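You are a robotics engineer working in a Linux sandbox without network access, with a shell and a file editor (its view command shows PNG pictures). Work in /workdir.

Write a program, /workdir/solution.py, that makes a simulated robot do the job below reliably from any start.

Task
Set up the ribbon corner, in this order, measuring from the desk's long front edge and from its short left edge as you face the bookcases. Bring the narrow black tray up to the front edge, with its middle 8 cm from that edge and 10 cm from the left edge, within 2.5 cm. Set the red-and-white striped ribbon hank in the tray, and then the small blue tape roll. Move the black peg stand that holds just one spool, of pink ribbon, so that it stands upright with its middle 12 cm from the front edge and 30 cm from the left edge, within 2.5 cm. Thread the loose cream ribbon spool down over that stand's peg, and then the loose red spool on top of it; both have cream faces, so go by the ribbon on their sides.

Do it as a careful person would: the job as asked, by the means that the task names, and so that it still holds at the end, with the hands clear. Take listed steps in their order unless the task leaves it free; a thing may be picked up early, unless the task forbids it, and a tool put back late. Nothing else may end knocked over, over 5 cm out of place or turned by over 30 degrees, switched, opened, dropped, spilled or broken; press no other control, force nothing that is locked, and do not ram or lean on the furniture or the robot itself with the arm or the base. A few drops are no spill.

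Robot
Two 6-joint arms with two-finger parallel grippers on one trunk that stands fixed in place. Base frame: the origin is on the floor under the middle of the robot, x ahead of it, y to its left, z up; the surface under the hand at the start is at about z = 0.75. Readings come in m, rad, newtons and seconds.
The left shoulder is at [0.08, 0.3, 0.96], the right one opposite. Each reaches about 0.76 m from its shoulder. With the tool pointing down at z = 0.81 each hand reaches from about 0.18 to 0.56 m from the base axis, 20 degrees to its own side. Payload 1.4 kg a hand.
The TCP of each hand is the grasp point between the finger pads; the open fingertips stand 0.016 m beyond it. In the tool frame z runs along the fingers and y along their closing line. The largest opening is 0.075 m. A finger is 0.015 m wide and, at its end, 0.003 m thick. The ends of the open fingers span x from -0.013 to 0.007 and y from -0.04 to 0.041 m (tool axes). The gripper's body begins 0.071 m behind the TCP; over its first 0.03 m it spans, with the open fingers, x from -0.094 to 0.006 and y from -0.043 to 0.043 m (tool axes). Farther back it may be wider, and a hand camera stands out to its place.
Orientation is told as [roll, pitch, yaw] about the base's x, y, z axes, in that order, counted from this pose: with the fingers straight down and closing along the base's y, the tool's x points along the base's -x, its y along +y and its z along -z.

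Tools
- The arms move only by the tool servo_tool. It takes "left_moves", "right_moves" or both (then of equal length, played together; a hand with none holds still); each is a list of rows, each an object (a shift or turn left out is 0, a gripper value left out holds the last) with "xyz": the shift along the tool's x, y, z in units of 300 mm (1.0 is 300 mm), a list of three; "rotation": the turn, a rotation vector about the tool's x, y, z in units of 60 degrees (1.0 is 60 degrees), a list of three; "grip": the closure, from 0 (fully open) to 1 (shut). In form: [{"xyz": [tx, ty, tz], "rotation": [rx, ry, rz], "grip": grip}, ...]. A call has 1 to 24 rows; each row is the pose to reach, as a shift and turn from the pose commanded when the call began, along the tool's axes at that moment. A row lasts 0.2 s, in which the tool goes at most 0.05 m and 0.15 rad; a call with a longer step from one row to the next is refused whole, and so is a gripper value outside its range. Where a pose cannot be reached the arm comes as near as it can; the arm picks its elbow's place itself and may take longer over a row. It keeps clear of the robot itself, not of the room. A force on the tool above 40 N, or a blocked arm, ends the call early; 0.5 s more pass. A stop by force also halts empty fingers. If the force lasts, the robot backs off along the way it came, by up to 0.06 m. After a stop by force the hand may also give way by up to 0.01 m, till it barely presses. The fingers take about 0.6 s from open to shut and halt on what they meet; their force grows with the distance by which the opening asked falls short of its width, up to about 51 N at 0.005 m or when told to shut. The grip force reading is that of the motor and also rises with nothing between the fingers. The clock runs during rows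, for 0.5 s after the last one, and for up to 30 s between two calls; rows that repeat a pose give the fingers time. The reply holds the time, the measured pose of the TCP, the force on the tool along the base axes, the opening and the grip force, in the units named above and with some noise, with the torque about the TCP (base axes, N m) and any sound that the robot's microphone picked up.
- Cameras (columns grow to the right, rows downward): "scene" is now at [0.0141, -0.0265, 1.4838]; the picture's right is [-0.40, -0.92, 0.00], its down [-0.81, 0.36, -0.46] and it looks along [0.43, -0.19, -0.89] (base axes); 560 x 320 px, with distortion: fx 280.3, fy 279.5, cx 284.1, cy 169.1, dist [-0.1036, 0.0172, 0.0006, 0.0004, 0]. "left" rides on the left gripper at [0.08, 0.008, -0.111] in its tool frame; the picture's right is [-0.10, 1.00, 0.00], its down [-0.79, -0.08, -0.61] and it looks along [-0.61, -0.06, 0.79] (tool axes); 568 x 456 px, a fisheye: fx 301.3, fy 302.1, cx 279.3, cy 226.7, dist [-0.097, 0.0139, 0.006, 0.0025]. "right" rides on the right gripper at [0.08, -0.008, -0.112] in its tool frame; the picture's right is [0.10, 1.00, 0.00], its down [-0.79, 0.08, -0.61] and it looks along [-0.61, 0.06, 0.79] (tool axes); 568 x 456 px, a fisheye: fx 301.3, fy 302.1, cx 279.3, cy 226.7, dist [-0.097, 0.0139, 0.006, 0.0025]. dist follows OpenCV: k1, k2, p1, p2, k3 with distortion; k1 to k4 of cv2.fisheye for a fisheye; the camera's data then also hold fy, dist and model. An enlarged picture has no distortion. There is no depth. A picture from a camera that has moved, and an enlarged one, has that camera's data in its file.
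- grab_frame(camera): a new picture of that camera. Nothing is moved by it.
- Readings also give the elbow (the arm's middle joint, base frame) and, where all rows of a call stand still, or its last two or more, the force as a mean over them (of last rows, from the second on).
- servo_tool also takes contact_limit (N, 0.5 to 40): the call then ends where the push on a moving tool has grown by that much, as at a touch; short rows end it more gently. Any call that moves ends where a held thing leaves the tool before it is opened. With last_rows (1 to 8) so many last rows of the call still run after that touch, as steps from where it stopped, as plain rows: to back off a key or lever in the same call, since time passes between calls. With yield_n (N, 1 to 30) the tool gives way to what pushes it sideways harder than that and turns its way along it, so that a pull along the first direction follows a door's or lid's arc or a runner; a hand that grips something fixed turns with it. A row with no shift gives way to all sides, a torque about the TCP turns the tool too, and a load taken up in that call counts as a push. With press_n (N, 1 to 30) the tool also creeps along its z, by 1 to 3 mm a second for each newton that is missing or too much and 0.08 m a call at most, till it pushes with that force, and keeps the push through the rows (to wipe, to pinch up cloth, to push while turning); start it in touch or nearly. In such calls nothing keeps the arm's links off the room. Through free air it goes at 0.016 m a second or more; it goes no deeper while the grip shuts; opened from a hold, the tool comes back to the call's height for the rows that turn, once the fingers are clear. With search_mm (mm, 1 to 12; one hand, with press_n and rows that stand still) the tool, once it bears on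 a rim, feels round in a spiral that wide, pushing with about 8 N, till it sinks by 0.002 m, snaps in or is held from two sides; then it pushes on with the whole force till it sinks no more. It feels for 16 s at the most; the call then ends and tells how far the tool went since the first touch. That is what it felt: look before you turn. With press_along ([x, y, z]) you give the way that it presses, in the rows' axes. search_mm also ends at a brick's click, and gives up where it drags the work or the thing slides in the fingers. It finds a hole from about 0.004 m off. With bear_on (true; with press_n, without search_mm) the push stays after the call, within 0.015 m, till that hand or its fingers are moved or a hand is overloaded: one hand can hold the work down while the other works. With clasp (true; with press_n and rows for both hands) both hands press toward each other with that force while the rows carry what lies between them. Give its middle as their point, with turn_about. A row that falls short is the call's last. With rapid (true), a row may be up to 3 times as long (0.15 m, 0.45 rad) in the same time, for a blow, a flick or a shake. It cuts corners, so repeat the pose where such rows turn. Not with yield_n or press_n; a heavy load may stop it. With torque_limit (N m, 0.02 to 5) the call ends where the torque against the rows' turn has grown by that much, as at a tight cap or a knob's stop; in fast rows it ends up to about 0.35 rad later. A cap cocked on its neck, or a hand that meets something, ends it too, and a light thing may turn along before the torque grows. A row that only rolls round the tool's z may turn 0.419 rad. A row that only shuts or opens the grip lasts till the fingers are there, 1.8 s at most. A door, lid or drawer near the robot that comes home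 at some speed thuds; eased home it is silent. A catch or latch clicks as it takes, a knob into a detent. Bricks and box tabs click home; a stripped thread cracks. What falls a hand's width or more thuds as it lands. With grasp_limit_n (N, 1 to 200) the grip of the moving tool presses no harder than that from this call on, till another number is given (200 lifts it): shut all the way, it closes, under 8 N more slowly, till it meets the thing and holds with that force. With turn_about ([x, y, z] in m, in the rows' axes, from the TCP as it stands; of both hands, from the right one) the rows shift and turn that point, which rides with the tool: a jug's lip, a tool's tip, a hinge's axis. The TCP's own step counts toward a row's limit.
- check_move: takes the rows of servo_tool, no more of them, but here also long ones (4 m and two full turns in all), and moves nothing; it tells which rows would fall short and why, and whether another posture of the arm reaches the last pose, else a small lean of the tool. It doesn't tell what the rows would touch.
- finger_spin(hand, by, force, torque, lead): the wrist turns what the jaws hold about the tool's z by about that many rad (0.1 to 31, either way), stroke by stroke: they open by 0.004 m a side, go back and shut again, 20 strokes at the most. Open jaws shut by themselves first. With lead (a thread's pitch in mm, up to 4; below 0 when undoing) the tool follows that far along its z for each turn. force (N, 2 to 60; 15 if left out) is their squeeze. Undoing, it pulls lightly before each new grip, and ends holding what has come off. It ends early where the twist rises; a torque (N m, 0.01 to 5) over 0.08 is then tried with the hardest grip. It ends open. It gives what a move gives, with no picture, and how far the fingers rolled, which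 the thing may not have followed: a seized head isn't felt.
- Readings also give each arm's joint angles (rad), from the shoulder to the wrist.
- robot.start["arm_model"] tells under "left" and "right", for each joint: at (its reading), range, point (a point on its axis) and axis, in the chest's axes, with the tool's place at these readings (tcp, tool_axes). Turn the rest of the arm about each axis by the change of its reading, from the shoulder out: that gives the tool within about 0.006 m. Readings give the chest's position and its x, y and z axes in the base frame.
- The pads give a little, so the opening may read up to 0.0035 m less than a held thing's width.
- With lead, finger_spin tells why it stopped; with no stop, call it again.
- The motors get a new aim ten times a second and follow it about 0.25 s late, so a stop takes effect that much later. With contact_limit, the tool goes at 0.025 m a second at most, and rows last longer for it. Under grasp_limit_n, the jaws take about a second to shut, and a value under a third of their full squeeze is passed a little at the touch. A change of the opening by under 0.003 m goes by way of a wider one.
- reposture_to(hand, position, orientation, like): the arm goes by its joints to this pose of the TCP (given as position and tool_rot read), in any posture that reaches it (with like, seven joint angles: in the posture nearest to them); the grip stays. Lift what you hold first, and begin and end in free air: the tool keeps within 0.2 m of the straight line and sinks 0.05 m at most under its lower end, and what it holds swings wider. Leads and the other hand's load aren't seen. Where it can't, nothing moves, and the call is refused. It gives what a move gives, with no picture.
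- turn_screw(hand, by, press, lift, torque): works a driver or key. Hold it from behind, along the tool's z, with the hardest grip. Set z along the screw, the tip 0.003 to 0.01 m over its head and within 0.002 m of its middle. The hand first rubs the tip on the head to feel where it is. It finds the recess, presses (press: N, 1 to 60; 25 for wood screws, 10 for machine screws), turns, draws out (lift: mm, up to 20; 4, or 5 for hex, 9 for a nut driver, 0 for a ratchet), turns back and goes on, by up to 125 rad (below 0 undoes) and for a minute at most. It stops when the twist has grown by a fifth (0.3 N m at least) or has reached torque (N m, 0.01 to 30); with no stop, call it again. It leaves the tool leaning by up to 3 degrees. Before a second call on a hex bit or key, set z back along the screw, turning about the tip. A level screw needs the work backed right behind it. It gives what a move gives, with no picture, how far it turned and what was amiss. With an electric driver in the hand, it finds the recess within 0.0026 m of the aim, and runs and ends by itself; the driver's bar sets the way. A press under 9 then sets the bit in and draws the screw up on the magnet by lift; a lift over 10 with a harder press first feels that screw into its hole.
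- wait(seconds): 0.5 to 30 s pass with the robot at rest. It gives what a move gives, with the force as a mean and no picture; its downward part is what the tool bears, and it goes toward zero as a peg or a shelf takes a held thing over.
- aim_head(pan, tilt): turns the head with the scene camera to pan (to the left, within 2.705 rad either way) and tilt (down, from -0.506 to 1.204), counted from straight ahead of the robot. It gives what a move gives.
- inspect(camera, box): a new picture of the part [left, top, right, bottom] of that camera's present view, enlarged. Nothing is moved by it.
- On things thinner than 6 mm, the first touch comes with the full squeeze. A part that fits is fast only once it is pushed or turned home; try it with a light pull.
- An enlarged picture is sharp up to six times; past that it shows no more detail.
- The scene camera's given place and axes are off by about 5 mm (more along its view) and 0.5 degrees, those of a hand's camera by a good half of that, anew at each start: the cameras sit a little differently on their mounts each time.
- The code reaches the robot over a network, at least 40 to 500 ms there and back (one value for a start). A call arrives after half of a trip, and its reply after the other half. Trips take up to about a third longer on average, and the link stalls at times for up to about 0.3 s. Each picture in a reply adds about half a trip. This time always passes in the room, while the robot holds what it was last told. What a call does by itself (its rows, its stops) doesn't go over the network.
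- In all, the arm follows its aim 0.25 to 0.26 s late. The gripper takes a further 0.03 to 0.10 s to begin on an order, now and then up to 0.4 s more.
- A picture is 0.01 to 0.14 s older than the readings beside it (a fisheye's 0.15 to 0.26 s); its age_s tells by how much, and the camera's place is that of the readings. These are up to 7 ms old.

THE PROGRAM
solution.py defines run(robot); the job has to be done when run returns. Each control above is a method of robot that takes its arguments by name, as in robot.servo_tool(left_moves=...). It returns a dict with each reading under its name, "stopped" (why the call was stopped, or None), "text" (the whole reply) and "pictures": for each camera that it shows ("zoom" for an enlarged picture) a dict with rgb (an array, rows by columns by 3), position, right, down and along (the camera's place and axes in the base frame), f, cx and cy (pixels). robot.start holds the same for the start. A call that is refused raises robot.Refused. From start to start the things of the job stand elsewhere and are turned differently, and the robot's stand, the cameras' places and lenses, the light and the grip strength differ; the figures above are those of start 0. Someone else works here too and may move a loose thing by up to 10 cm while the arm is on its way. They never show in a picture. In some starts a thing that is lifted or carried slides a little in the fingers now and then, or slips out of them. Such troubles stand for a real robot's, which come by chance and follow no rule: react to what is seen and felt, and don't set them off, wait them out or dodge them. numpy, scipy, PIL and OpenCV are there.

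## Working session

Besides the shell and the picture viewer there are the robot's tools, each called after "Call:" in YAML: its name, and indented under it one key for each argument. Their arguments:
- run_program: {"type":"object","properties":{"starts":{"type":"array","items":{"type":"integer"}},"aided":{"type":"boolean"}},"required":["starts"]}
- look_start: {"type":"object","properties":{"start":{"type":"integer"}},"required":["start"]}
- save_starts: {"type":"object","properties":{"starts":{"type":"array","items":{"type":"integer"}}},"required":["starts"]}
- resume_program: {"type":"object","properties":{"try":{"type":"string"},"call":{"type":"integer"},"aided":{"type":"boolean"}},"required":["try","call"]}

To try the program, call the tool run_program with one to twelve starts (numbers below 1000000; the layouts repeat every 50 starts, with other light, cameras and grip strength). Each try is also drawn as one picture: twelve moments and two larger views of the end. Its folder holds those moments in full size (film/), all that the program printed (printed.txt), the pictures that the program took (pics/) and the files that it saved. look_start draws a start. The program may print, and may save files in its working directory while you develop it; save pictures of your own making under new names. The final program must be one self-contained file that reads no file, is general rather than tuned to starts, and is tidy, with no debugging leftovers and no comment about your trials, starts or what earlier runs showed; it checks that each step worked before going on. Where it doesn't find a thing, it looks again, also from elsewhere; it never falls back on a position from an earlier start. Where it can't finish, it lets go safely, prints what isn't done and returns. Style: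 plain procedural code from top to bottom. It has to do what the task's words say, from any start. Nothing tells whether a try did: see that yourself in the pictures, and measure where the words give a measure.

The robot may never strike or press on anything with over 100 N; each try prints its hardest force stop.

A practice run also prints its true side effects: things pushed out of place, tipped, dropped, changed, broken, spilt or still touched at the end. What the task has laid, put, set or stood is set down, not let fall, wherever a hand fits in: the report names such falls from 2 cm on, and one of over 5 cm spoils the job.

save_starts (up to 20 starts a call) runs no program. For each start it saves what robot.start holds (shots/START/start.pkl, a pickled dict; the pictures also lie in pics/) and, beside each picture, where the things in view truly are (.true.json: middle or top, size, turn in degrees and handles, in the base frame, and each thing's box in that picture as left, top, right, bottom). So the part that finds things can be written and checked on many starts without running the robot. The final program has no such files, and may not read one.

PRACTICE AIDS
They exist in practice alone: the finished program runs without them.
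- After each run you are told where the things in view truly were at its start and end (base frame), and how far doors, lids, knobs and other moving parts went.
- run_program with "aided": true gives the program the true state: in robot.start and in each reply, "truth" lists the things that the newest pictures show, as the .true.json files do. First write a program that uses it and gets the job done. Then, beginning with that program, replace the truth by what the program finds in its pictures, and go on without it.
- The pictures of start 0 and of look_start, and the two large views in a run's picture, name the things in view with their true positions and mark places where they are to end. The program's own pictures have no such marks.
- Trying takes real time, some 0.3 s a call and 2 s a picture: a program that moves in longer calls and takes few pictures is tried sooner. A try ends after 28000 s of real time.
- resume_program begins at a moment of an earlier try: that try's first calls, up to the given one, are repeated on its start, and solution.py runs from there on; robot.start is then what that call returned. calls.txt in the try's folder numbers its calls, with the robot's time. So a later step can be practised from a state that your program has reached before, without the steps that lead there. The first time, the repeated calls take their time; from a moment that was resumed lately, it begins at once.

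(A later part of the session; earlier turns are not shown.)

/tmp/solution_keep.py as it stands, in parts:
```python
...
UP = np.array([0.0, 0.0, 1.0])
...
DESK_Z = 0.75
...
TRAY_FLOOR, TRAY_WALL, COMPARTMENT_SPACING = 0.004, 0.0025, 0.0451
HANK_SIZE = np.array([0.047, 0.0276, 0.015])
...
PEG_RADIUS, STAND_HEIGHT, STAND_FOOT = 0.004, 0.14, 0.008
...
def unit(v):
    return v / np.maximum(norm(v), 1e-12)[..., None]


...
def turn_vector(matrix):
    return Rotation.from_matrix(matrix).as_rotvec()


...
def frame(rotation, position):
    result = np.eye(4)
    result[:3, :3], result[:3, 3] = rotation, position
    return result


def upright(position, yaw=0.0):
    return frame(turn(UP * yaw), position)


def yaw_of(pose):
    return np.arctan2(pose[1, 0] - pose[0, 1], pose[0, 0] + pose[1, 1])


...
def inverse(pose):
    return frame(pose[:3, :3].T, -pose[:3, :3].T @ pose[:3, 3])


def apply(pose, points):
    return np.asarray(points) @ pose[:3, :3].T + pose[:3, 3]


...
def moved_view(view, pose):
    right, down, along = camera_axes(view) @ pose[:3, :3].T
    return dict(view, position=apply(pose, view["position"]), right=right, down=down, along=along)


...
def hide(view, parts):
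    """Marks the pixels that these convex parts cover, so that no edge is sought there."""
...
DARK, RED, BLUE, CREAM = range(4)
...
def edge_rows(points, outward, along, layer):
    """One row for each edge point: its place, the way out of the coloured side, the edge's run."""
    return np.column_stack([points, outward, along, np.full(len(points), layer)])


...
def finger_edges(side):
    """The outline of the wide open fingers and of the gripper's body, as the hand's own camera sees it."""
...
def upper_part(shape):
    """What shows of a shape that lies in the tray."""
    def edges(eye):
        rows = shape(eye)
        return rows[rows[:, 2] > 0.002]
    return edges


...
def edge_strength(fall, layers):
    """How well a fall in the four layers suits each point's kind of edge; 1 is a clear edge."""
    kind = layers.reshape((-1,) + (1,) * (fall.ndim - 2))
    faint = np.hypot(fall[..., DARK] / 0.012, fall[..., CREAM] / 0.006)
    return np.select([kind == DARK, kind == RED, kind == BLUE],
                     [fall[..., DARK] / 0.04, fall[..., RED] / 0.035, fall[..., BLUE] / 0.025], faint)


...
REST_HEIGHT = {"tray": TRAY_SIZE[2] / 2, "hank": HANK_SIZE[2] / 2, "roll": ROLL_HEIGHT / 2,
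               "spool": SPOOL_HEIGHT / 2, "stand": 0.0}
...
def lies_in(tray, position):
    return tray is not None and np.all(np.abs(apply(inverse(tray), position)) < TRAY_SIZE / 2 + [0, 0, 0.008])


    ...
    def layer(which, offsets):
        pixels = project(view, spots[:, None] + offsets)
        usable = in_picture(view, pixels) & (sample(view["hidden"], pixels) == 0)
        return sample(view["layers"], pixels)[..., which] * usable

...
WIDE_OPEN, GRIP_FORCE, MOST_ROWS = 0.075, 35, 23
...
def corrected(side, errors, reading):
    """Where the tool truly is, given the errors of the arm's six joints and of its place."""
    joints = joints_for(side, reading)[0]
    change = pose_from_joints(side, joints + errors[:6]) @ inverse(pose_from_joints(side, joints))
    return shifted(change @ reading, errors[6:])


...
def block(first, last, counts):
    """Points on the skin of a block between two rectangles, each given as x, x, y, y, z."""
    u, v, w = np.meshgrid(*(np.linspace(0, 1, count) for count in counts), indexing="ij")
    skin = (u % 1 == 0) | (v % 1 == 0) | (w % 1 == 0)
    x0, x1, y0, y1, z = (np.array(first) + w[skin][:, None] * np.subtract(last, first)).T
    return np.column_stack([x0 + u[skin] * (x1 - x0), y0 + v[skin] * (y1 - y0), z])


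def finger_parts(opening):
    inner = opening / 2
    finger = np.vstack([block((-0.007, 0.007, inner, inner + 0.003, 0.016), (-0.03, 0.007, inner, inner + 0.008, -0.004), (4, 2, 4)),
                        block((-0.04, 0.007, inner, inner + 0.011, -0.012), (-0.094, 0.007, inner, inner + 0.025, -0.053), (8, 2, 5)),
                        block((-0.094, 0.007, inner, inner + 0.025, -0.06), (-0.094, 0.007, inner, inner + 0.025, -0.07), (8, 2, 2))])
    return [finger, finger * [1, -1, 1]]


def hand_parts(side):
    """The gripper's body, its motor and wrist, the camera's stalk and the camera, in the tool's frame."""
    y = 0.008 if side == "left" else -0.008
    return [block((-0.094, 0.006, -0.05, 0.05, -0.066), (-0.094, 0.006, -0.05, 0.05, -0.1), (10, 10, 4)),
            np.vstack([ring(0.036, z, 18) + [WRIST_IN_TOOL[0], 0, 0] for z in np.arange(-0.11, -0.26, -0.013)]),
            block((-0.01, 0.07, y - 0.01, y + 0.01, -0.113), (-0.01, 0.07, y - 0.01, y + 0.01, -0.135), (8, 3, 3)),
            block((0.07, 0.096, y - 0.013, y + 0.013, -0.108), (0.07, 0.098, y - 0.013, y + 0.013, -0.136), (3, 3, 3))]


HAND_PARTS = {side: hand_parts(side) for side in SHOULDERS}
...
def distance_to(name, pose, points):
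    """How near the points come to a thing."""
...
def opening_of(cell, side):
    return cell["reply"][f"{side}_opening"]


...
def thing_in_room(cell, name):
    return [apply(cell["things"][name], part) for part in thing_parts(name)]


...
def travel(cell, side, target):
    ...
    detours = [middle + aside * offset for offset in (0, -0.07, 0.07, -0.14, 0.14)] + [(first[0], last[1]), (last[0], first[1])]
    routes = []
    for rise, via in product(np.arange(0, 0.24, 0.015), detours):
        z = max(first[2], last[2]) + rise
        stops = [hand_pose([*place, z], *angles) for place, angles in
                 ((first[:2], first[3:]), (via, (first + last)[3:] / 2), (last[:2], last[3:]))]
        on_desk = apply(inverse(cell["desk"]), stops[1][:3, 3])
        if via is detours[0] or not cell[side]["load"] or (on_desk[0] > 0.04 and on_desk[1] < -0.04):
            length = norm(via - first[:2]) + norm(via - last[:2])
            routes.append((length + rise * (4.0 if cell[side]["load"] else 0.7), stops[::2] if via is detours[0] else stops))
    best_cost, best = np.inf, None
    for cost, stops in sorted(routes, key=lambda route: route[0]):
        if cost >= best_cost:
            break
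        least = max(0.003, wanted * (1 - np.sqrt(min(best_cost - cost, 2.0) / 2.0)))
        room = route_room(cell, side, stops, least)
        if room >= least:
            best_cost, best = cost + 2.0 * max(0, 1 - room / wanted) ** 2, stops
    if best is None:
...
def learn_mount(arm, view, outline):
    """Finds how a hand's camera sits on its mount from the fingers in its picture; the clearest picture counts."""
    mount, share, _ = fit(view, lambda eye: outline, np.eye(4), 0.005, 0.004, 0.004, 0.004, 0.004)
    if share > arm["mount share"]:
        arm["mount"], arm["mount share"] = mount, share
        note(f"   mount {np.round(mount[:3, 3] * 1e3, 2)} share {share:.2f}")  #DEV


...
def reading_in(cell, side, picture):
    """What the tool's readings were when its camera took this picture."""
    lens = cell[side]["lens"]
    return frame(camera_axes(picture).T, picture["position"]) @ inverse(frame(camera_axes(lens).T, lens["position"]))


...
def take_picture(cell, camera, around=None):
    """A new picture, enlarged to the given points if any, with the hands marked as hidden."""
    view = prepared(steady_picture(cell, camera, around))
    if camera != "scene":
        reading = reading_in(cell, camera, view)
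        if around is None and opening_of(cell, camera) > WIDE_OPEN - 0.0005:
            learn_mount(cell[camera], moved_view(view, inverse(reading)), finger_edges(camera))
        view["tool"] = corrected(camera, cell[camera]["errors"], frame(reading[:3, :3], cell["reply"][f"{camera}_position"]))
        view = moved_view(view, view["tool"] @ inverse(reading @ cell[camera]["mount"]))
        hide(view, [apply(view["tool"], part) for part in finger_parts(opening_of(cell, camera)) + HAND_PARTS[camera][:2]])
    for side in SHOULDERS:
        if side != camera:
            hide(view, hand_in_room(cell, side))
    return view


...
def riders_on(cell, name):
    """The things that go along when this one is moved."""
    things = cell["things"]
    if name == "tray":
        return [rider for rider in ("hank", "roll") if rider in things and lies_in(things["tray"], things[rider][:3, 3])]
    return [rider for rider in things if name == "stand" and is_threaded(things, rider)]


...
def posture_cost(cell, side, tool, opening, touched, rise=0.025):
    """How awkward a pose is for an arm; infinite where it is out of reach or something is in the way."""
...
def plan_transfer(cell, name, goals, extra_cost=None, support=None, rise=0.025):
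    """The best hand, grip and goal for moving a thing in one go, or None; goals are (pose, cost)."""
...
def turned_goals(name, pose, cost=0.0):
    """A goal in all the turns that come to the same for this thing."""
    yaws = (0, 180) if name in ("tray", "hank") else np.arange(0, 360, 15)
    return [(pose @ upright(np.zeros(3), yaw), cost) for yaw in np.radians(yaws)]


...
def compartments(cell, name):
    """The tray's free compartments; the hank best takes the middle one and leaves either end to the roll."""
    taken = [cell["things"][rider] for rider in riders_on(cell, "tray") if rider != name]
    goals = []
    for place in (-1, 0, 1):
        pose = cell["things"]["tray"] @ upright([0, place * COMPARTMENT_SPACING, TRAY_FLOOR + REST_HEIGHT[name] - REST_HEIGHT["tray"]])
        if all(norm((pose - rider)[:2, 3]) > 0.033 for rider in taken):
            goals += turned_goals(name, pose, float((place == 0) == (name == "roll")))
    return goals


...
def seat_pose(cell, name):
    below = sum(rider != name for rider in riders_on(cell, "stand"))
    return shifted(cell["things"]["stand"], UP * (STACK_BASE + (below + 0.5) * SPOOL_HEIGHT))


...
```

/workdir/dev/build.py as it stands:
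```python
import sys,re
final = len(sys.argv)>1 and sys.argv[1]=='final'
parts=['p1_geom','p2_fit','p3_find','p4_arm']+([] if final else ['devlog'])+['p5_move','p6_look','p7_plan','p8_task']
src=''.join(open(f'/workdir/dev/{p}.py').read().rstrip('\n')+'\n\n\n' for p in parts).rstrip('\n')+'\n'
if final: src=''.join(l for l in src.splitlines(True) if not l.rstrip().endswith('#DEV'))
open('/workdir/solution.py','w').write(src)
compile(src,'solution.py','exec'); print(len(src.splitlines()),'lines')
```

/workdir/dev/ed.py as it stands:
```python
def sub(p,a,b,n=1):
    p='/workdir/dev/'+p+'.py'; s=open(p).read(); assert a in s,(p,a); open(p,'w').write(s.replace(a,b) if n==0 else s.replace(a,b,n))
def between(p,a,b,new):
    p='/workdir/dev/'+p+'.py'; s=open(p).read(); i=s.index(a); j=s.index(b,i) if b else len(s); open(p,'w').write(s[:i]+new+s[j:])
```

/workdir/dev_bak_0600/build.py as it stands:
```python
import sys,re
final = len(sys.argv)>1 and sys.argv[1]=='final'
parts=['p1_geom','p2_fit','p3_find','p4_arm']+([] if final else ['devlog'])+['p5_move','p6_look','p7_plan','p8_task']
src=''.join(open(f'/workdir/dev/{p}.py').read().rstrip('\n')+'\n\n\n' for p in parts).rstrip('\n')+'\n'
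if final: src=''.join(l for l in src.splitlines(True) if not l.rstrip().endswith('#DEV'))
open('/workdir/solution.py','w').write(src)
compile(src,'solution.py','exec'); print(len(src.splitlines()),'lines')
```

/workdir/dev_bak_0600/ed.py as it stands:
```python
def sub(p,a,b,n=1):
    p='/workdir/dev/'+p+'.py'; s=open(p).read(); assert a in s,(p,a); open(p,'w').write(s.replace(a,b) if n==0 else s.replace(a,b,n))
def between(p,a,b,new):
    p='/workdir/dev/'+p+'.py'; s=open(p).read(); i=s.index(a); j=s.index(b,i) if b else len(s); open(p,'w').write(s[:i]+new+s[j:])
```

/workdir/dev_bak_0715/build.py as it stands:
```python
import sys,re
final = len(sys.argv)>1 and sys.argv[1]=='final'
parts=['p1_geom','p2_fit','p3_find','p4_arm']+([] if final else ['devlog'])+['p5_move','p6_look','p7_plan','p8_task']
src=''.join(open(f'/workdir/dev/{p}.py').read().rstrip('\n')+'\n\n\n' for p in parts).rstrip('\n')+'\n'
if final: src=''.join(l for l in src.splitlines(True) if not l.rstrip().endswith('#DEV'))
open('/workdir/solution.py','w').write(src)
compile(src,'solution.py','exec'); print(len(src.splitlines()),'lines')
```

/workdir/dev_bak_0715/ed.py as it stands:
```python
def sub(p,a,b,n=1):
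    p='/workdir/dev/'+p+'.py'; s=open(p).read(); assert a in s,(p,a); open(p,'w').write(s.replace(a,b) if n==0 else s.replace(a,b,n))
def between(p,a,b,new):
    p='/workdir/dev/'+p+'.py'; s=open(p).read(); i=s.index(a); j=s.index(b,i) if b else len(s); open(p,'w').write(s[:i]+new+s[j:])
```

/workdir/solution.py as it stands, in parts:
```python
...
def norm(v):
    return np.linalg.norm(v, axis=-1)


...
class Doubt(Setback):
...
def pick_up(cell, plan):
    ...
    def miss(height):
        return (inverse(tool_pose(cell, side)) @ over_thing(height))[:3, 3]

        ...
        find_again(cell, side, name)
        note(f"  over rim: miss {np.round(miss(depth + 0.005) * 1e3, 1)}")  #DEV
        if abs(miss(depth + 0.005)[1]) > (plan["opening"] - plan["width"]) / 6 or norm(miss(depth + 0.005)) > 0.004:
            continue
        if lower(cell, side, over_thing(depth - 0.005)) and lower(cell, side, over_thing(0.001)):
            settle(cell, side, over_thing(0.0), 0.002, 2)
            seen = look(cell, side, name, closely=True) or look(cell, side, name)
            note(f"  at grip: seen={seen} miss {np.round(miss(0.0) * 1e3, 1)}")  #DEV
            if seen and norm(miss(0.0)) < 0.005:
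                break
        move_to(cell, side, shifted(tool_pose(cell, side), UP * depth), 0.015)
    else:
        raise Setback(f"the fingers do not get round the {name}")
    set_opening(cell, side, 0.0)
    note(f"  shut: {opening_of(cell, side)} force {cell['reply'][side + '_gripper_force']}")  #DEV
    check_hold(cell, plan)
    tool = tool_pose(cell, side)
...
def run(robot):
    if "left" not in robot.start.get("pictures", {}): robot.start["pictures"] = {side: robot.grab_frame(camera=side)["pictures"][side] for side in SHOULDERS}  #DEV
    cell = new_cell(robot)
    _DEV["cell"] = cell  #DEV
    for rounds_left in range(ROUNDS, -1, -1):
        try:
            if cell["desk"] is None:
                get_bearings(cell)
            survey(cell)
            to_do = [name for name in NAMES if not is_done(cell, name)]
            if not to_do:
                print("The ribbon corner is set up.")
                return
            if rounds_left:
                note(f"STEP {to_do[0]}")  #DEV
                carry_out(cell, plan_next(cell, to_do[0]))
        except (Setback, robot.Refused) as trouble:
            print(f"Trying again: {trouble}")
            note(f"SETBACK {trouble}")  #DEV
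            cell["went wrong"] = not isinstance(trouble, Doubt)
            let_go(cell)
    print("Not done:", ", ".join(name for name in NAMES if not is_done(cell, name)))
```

View /workdir/view/a.png

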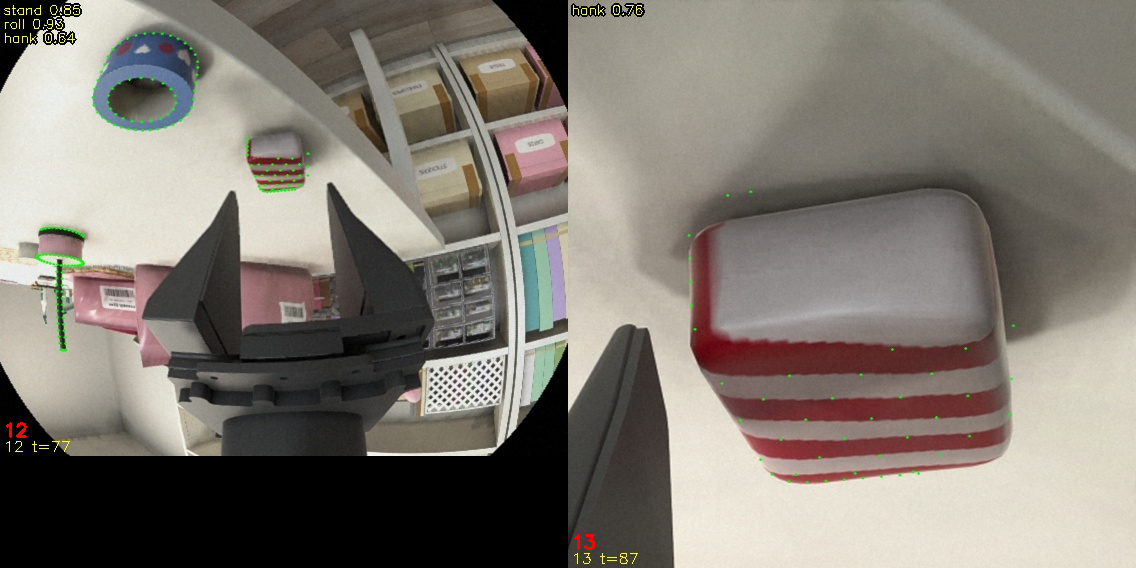

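```bash
cd /workdir; python3 - <<'E'
exec(open('dev/ed.py').read())
sub('p8_task','if seen and norm(miss(0.0)) < 0.005:','if seen and norm(miss(0.0)) < (0.008 if name == "hank" else 0.005):')
sub('p8_task','''        except (Setback, robot.Refused) as trouble:
            print(f"Trying''','''        except (Setback, robot.Refused, np.linalg.LinAlgError) as trouble:
            print(f"Trying''')
E
python3 dev/build.py final; cat > dev/lint.py <<'E'
import ast,collections
src=open('/workdir/solution.py').read(); tree=ast.parse(src)
loads=collections.Counter(n.id for n in ast.walk(tree) if isinstance(n,ast.Name) and isinstance(n.ctx,ast.Load))
for n in tree.body:
    names=[]
    if isinstance(n,(ast.FunctionDef,ast.ClassDef)): names=[n.name]
    elif isinstance(n,ast.Assign): names=[m.id for t in n.targets for m in ast.walk(t) if isinstance(m,ast.Name)]
    elif isinstance(n,(ast.Import,ast.ImportFrom)): names=[a.asname or a.name for a in n.names]
    for a in names:
        if not loads[a] and a!='run': print('unused',a,n.lineno)
import builtins
top={a for n in tree.body for a in ([n.name] if isinstance(n,(ast.FunctionDef,ast.ClassDef)) else [m.id for t in n.targets for m in ast.walk(t) if isinstance(m,ast.Name)] if isinstance(n,ast.Assign) else [x.asname or x.name for x in n.names] if isinstance(n,(ast.Import,ast.ImportFrom)) else [])}
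for f in tree.body:
    if isinstance(f,ast.FunctionDef):
        st={n.id for n in ast.walk(f) if isinstance(n,ast.Name) and isinstance(n.ctx,ast.Store)}|{a.arg for g in ast.walk(f) if isinstance(g,(ast.FunctionDef,ast.Lambda)) for a in g.args.args+g.args.kwonlyargs+[x for x in (g.args.kwarg,g.args.vararg) if x]}|{g.name for g in ast.walk(f) if isinstance(g,(ast.FunctionDef,ast.ExceptHandler)) and g is not f and g.name}
        ld={n.id for n in ast.walk(f) if isinstance(n,ast.Name) and isinstance(n.ctx,ast.Load)}
        if st-ld-{'_'}: print('unused local',f.name,st-ld-{'_'})
        if ld-st-top-set(dir(builtins)): print('undefined',f.name,ld-st-top-set(dir(builtins)))
        if st&top: print('shadows',f.name,st&top)
L=src.splitlines()
print(len(L),'lines; longest',max(map(len,L)),'over120',sum(len(l)>120 for l in L))
E
python3 dev/lint.py; grep -n "#" solution.py; grep -n "note\|snap\|_DEV\|open(" solution.py
```

```text
1715 lines
unused angle_between 59
unused local learn_mount {'eye'}
unused local compartment_cost {'side'}
unused local threading_cost {'width'}
1715 lines; longest 139 over120 28
14:# Places on the desk count from its front left corner: x away from the front edge, y to the left.
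23:# Sizes of the things, in metres.
35:# ---------------------------------------------------------------- geometry
99:# ---------------------------------------------------------------- cameras
167:# ---------------------------------------------------------------- shapes and their edges
294:# ---------------------------------------------------------------- fitting a shape to a picture
406:# ---------------------------------------------------------------- finding things in a picture
552:    # Floor boards and patches of sun run like the front edge too: it is the innermost line that ends the left one.
571:# ---------------------------------------------------------------- the arms
647:# ---------------------------------------------------------------- what takes up room
706:# ---------------------------------------------------------------- moving
812:# ---------------------------------------------------------------- keeping clear
880:# ---------------------------------------------------------------- looking
1175:# ---------------------------------------------------------------- choosing a grip
1312:# ---------------------------------------------------------------- choosing the next move
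1386:# ---------------------------------------------------------------- taking and setting down
1530:# ---------------------------------------------------------------- threading a spool
1634:# ---------------------------------------------------------------- the job
```

```bash
cd /workdir; python3 - <<'E'
exec(open('dev/ed.py').read())
between('p1_geom','def angle_between','def frame','')
E
for p in p1_geom p2_fit p3_find p4_arm p5_move p6_look p7_plan p8_task; do awk -v p=$p 'length($0)>120 && !/#DEV$/ {print p": "$0}' dev/$p.py; done
```

```text
p2_fit:     lines = [(body, UP)] + [(line * [1, s, 1], out) for s in (-1, 1) for line, out in ((outer, [0, s, 0]), (inner, [-1, 0, 0]))]
p2_fit:     return np.vstack([edge_rows(np.linspace(a, b, 12, endpoint=False), np.tile(out, (12, 1)), np.tile(unit(b - a), (12, 1)), DARK)
p2_fit:             score += np.tanh(np.maximum(edge_strength(fall[None], layer[None])[0], 0) / 2) * (0.4 if layer == CREAM else 1)
p3_find:     return [upper_part(shape) for shape in shapes] if kind != "tray" and lies_in(things.get("tray"), position) else shapes
p3_find:     yaws = {"tray": [np.arange(-90, 90, 7.5)], "hank": [np.arange(0, 180, 12), np.arange(180, 360, 12)]}.get(kind, [[0]])
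p3_find:     pink = shown & (layers[..., DARK] < 2.0) & (layers[..., RED] > 0.14) & (layers[..., RED] + layers[..., BLUE] > -0.06)
p4_arm:     finger = np.vstack([block((-0.007, 0.007, inner, inner + 0.003, 0.016), (-0.03, 0.007, inner, inner + 0.008, -0.004), (4, 2, 4)),
p4_arm:                         block((-0.04, 0.007, inner, inner + 0.011, -0.012), (-0.094, 0.007, inner, inner + 0.025, -0.053), (8, 2, 5)),
p4_arm:                         block((-0.094, 0.007, inner, inner + 0.025, -0.06), (-0.094, 0.007, inner, inner + 0.025, -0.07), (8, 2, 2))])
p4_arm:         parts.append(np.vstack([outline + UP * z for z in np.linspace(middle - half[2], middle + half[2], 2 + int(half[2] / 0.01))]))
p5_move:     detours = [middle + aside * offset for offset in (0, -0.07, 0.07, -0.14, 0.14)] + [(first[0], last[1]), (last[0], first[1])]
p5_move:             routes.append((length + rise * (4.0 if cell[side]["load"] else 0.7), stops[::2] if via is detours[0] else stops))
p6_look:         if camera == "scene" or norm(reading_in(cell, camera, picture)[:3, 3] - cell["reply"][f"{camera}_position"]) < 0.003:
p6_look:         view["tool"] = corrected(camera, cell[camera]["errors"], frame(reading[:3, :3], cell["reply"][f"{camera}_position"]))
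p6_look:         hide(view, [apply(view["tool"], part) for part in finger_parts(opening_of(cell, camera)) + HAND_PARTS[camera][:2]])
p6_look:         return [rider for rider in ("hank", "roll") if rider in things and lies_in(things["tray"], things[rider][:3, 3])]
p6_look:     pose = upright([*pose[:2, 3], DESK_Z + floor + REST_HEIGHT[kind]], yaw_of(pose) if kind in ("tray", "hank") else 0.0)
p6_look:         slopes = np.array([[*turn_vector(pose[:3, :3] @ seen[:3, :3].T), *(pose - seen)[:3, 3]] for pose in nudged]).T / 1e-4
p6_look:     agreed = all(norm((pose - believed[name])[:2, 3]) < 0.014 for name, pose in cell["things"].items() if name in believed)
p6_look:     """Measures in an enlarged picture how the load sits between the fingers; the soft hank is squeezed out of shape for that."""
p7_plan:         ways = [([0, 0, low], along, forward, HANK_SIZE[1], 0.046, 0.0), ([0, 0, low + 0.0025], across, forward, HANK_SIZE[0], 0.066, 0.0)]
p7_plan:                     known[key] = posture_cost(cell, side, tool, min(grip["width"] + 0.01, WIDE_OPEN), [name, support], rise)
p7_plan:         pose = cell["things"]["tray"] @ upright([0, place * COMPARTMENT_SPACING, TRAY_FLOOR + REST_HEIGHT[name] - REST_HEIGHT["tray"]])
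p7_plan:         return plan_transfer(cell, name, turned_goals(name, seat_pose(cell, name)), threading_cost, None, STAND_HEIGHT - 0.01)
p7_plan:     gaps = [distance_to(name, goal, np.vstack(thing_in_room(cell, thing))) for thing in cell["things"] if thing not in carried]
p8_task:     cell[side]["load"] = {carried: in_hand @ inverse(things[name]) @ things[carried] for carried in [name, *riders_on(cell, name)]}
p8_task:         watches.append({"camera": camera, "shape": shape, "stand": stand, "bias": stand @ inverse(things["stand"]), "reach": 0.02})
p8_task:     watch.update(stand=frame(watch["stand"][:3, :3], stand[:3, 3]), bias=spool @ inverse(cell["things"][name]), reach=0.006)
```

```bash
cd /workdir; cp -r dev dev_bak_0845; python3 - <<'E'
exec(open('dev/ed.py').read())
sub('p2_fit','''    lines = [(body, UP)] + [(line * [1, s, 1], out) for s in (-1, 1) for line, out in ((outer, [0, s, 0]), (inner, [-1, 0, 0]))]
    return np.vstack([edge_rows(np.linspace(a, b, 12, endpoint=False), np.tile(out, (12, 1)), np.tile(unit(b - a), (12, 1)), DARK)
''','''    lines = [(body, UP)]
    lines += [(line * [1, s, 1], out) for s in (-1, 1) for line, out in ((outer, [0, s, 0]), (inner, [-1, 0, 0]))]
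    return np.vstack([edge_rows(np.linspace(a, b, 12, endpoint=False), [out] * 12, [unit(b - a)] * 12, DARK)
''')
sub('p2_fit','''            score += np.tanh(np.maximum(edge_strength(fall[None], layer[None])[0], 0) / 2) * (0.4 if layer == CREAM else 1)
''','''            strength = np.maximum(edge_strength(fall[None], layer[None])[0], 0)
            score += np.tanh(strength / 2) * (0.4 if layer == CREAM else 1)
''')
sub('p3_find','''    return [upper_part(shape) for shape in shapes] if kind != "tray" and lies_in(things.get("tray"), position) else shapes
''','''    if kind != "tray" and lies_in(things.get("tray"), position):
        return [upper_part(shape) for shape in shapes]
    return shapes
''')
sub('p3_find','''    yaws = {"tray": [np.arange(-90, 90, 7.5)], "hank": [np.arange(0, 180, 12), np.arange(180, 360, 12)]}.get(kind, [[0]])
''','''    yaws = {"tray": [np.arange(-90, 90, 7.5)], "hank": np.arange(0, 360, 12).reshape(2, -1)}.get(kind, [[0]])
''')
sub('p3_find','''    pink = shown & (layers[..., DARK] < 2.0) & (layers[..., RED] > 0.14) & (layers[..., RED] + layers[..., BLUE] > -0.06)
''','''    dark, red, blue = layers[..., DARK], layers[..., RED], layers[..., BLUE]
    pink = shown & (dark < 2.0) & (red > 0.14) & (red + blue > -0.06)
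''')
between('p4_arm','def finger_parts(','def hand_parts','''def finger_parts(opening):
    """Each finger as its tip, its widening middle and its root, in the tool's frame."""
    y = opening / 2
    tip = block((-0.007, 0.007, y, y + 0.003, 0.016), (-0.03, 0.007, y, y + 0.008, -0.004), (4, 2, 4))
    middle = block((-0.04, 0.007, y, y + 0.011, -0.012), (-0.094, 0.007, y, y + 0.025, -0.053), (8, 2, 5))
    root = block((-0.094, 0.007, y, y + 0.025, -0.06), (-0.094, 0.007, y, y + 0.025, -0.07), (8, 2, 2))
    finger = np.vstack([tip, middle, root])
    return [finger, finger * [1, -1, 1]]


''')
sub('p4_arm','''        parts.append(np.vstack([outline + UP * z for z in np.linspace(middle - half[2], middle + half[2], 2 + int(half[2] / 0.01))]))
''','''        heights = np.linspace(middle - half[2], middle + half[2], 2 + int(half[2] / 0.01))
        parts.append(np.vstack([outline + UP * z for z in heights]))
''')
sub('p5_move','''    detours = [middle + aside * offset for offset in (0, -0.07, 0.07, -0.14, 0.14)] + [(first[0], last[1]), (last[0], first[1])]
''','''    detours = [middle + aside * offset for offset in (0, -0.07, 0.07, -0.14, 0.14)]
    detours += [(first[0], last[1]), (last[0], first[1])]
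''')
sub('p5_move','''            length = norm(via - first[:2]) + norm(via - last[:2])
            routes.append((length + rise * (4.0 if cell[side]["load"] else 0.7), stops[::2] if via is detours[0] else stops))
''','''            cost = norm(via - first[:2]) + norm(via - last[:2]) + rise * (4.0 if cell[side]["load"] else 0.7)
            routes.append((cost, stops[::2] if via is detours[0] else stops))
''')
sub('p6_look','''        if camera == "scene" or norm(reading_in(cell, camera, picture)[:3, 3] - cell["reply"][f"{camera}_position"]) < 0.003:
            break
''','''        if camera == "scene":
            break
        if norm(reading_in(cell, camera, picture)[:3, 3] - cell["reply"][f"{camera}_position"]) < 0.003:
            break
''')
sub('p6_look','''        reading = reading_in(cell, camera, view)
        if around is None and opening_of(cell, camera) > WIDE_OPEN - 0.0005:
            learn_mount(cell[camera], moved_view(view, inverse(reading)), finger_edges(camera))
        view["tool"] = corrected(camera, cell[camera]["errors"], frame(reading[:3, :3], cell["reply"][f"{camera}_position"]))
        view = moved_view(view, view["tool"] @ inverse(reading @ cell[camera]["mount"]))
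        hide(view, [apply(view["tool"], part) for part in finger_parts(opening_of(cell, camera)) + HAND_PARTS[camera][:2]])
''','''        arm, reading, opening = cell[camera], reading_in(cell, camera, view), opening_of(cell, camera)
        if around is None and opening > WIDE_OPEN - 0.0005:
            learn_mount(arm, moved_view(view, inverse(reading)), finger_edges(camera))
        view["tool"] = corrected(camera, arm["errors"], frame(reading[:3, :3], cell["reply"][f"{camera}_position"]))
        view = moved_view(view, view["tool"] @ inverse(reading @ arm["mount"]))
        hide(view, [apply(view["tool"], part) for part in finger_parts(opening) + HAND_PARTS[camera][:2]])
''')
sub('p6_look','''        return [rider for rider in ("hank", "roll") if rider in things and lies_in(things["tray"], things[rider][:3, 3])]
''','''        return [rider for rider in ("hank", "roll") if rider in things and lies_in(things[name], things[rider][:3, 3])]
''')
sub('p6_look','''    pose = upright([*pose[:2, 3], DESK_Z + floor + REST_HEIGHT[kind]], yaw_of(pose) if kind in ("tray", "hank") else 0.0)
''','''    yaw = yaw_of(pose) if kind in ("tray", "hank") else 0.0
    pose = upright([*pose[:2, 3], DESK_Z + floor + REST_HEIGHT[kind]], yaw)
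''')
sub('p6_look','''        slopes = np.array([[*turn_vector(pose[:3, :3] @ seen[:3, :3].T), *(pose - seen)[:3, 3]] for pose in nudged]).T / 1e-4
''','''        changes = [[*turn_vector(pose[:3, :3] @ seen[:3, :3].T), *(pose - seen)[:3, 3]] for pose in nudged]
        slopes = np.transpose(changes) / 1e-4
''')
sub('p6_look','''    agreed = all(norm((pose - believed[name])[:2, 3]) < 0.014 for name, pose in cell["things"].items() if name in believed)
''','''    things = cell["things"]
    agreed = all(norm((things[name] - believed[name])[:2, 3]) < 0.014 for name in things if name in believed)
''')
sub('p6_look','''    """Measures in an enlarged picture how the load sits between the fingers; the soft hank is squeezed out of shape for that."""''','''    """Measures how the load sits between the fingers; not so the hank, which is squeezed out of shape there."""''')
sub('p7_plan','''        ways = [([0, 0, low], along, forward, HANK_SIZE[1], 0.046, 0.0), ([0, 0, low + 0.0025], across, forward, HANK_SIZE[0], 0.066, 0.0)]
''','''        ways = [([0, 0, low], along, forward, HANK_SIZE[1], 0.046, 0.0),
                ([0, 0, low + 0.0025], across, forward, HANK_SIZE[0], 0.066, 0.0)]
''')
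sub('p7_plan','''                    known[key] = posture_cost(cell, side, tool, min(grip["width"] + 0.01, WIDE_OPEN), [name, support], rise)
''','''                    opening = min(grip["width"] + 0.01, WIDE_OPEN)
                    known[key] = posture_cost(cell, side, tool, opening, [name, support], rise)
''')
sub('p7_plan','''    goals = []
    for place in (-1, 0, 1):
        pose = cell["things"]["tray"] @ upright([0, place * COMPARTMENT_SPACING, TRAY_FLOOR + REST_HEIGHT[name] - REST_HEIGHT["tray"]])
''','''    height, goals = TRAY_FLOOR + REST_HEIGHT[name] - REST_HEIGHT["tray"], []
    for place in (-1, 0, 1):
        pose = cell["things"]["tray"] @ upright([0, place * COMPARTMENT_SPACING, height])
''')
sub('p7_plan','''        return plan_transfer(cell, name, turned_goals(name, seat_pose(cell, name)), threading_cost, None, STAND_HEIGHT - 0.01)
''','''        goals = turned_goals(name, seat_pose(cell, name))
        return plan_transfer(cell, name, goals, threading_cost, rise=STAND_HEIGHT - 0.01)
''')
sub('p7_plan','''    gaps = [distance_to(name, goal, np.vstack(thing_in_room(cell, thing))) for thing in cell["things"] if thing not in carried]
''','''    others = [thing for thing in cell["things"] if thing not in carried]
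    gaps = [distance_to(name, goal, np.vstack(thing_in_room(cell, thing))) for thing in others]
''')
sub('p8_task','''    cell[side]["load"] = {carried: in_hand @ inverse(things[name]) @ things[carried] for carried in [name, *riders_on(cell, name)]}
    cell[side].update({"load width": plan["width"], "taken from": tool @ in_hand})
''','''    load = {carried: in_hand @ inverse(things[name]) @ things[carried] for carried in [name, *riders_on(cell, name)]}
    cell[side].update({"load": load, "load width": plan["width"], "taken from": tool @ in_hand})
''')
sub('p8_task','''        watches.append({"camera": camera, "shape": shape, "stand": stand, "bias": stand @ inverse(things["stand"]), "reach": 0.02})
''','''        bias = stand @ inverse(things["stand"])
        watches.append({"camera": camera, "shape": shape, "stand": stand, "bias": bias, "reach": 0.02})
''')
sub('p8_task','''    watch.update(stand=frame(watch["stand"][:3, :3], stand[:3, 3]), bias=spool @ inverse(cell["things"][name]), reach=0.006)
''','''    watch["stand"] = frame(watch["stand"][:3, :3], stand[:3, 3])
    watch["bias"], watch["reach"] = spool @ inverse(cell["things"][name]), 0.006
''')
E
python3 dev/build.py final; python3 dev/lint.py; python3 - <<'E'
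import numpy as np
a={};b={}
exec(open('/workdir/solution.py').read(),a)
import os; os.chdir('/tmp'); exec(open('/tmp/solution_keep.py').read(),b)
for s in ('left','right'): print(np.abs(a['finger_edges'](s)-b['finger_edges'](s)).max())
print(np.abs(np.array(a['finger_parts'](0.03))-np.array(b['finger_parts'](0.03))).max())
for n in a['NAMES']: print(np.abs(np.vstack(a['thing_parts'](n))-np.vstack(b['thing_parts'](n))).max())
E
cd /workdir; python3 dev/build.py
```

```text
1731 lines
unused local learn_mount {'eye'}
unused local compartment_cost {'side'}
unused local threading_cost {'width'}
1731 lines; longest 120 over120 0
0.0
0.0
0.0
0.0
0.0
0.0
0.0
0.0
0.0
1790 lines
```

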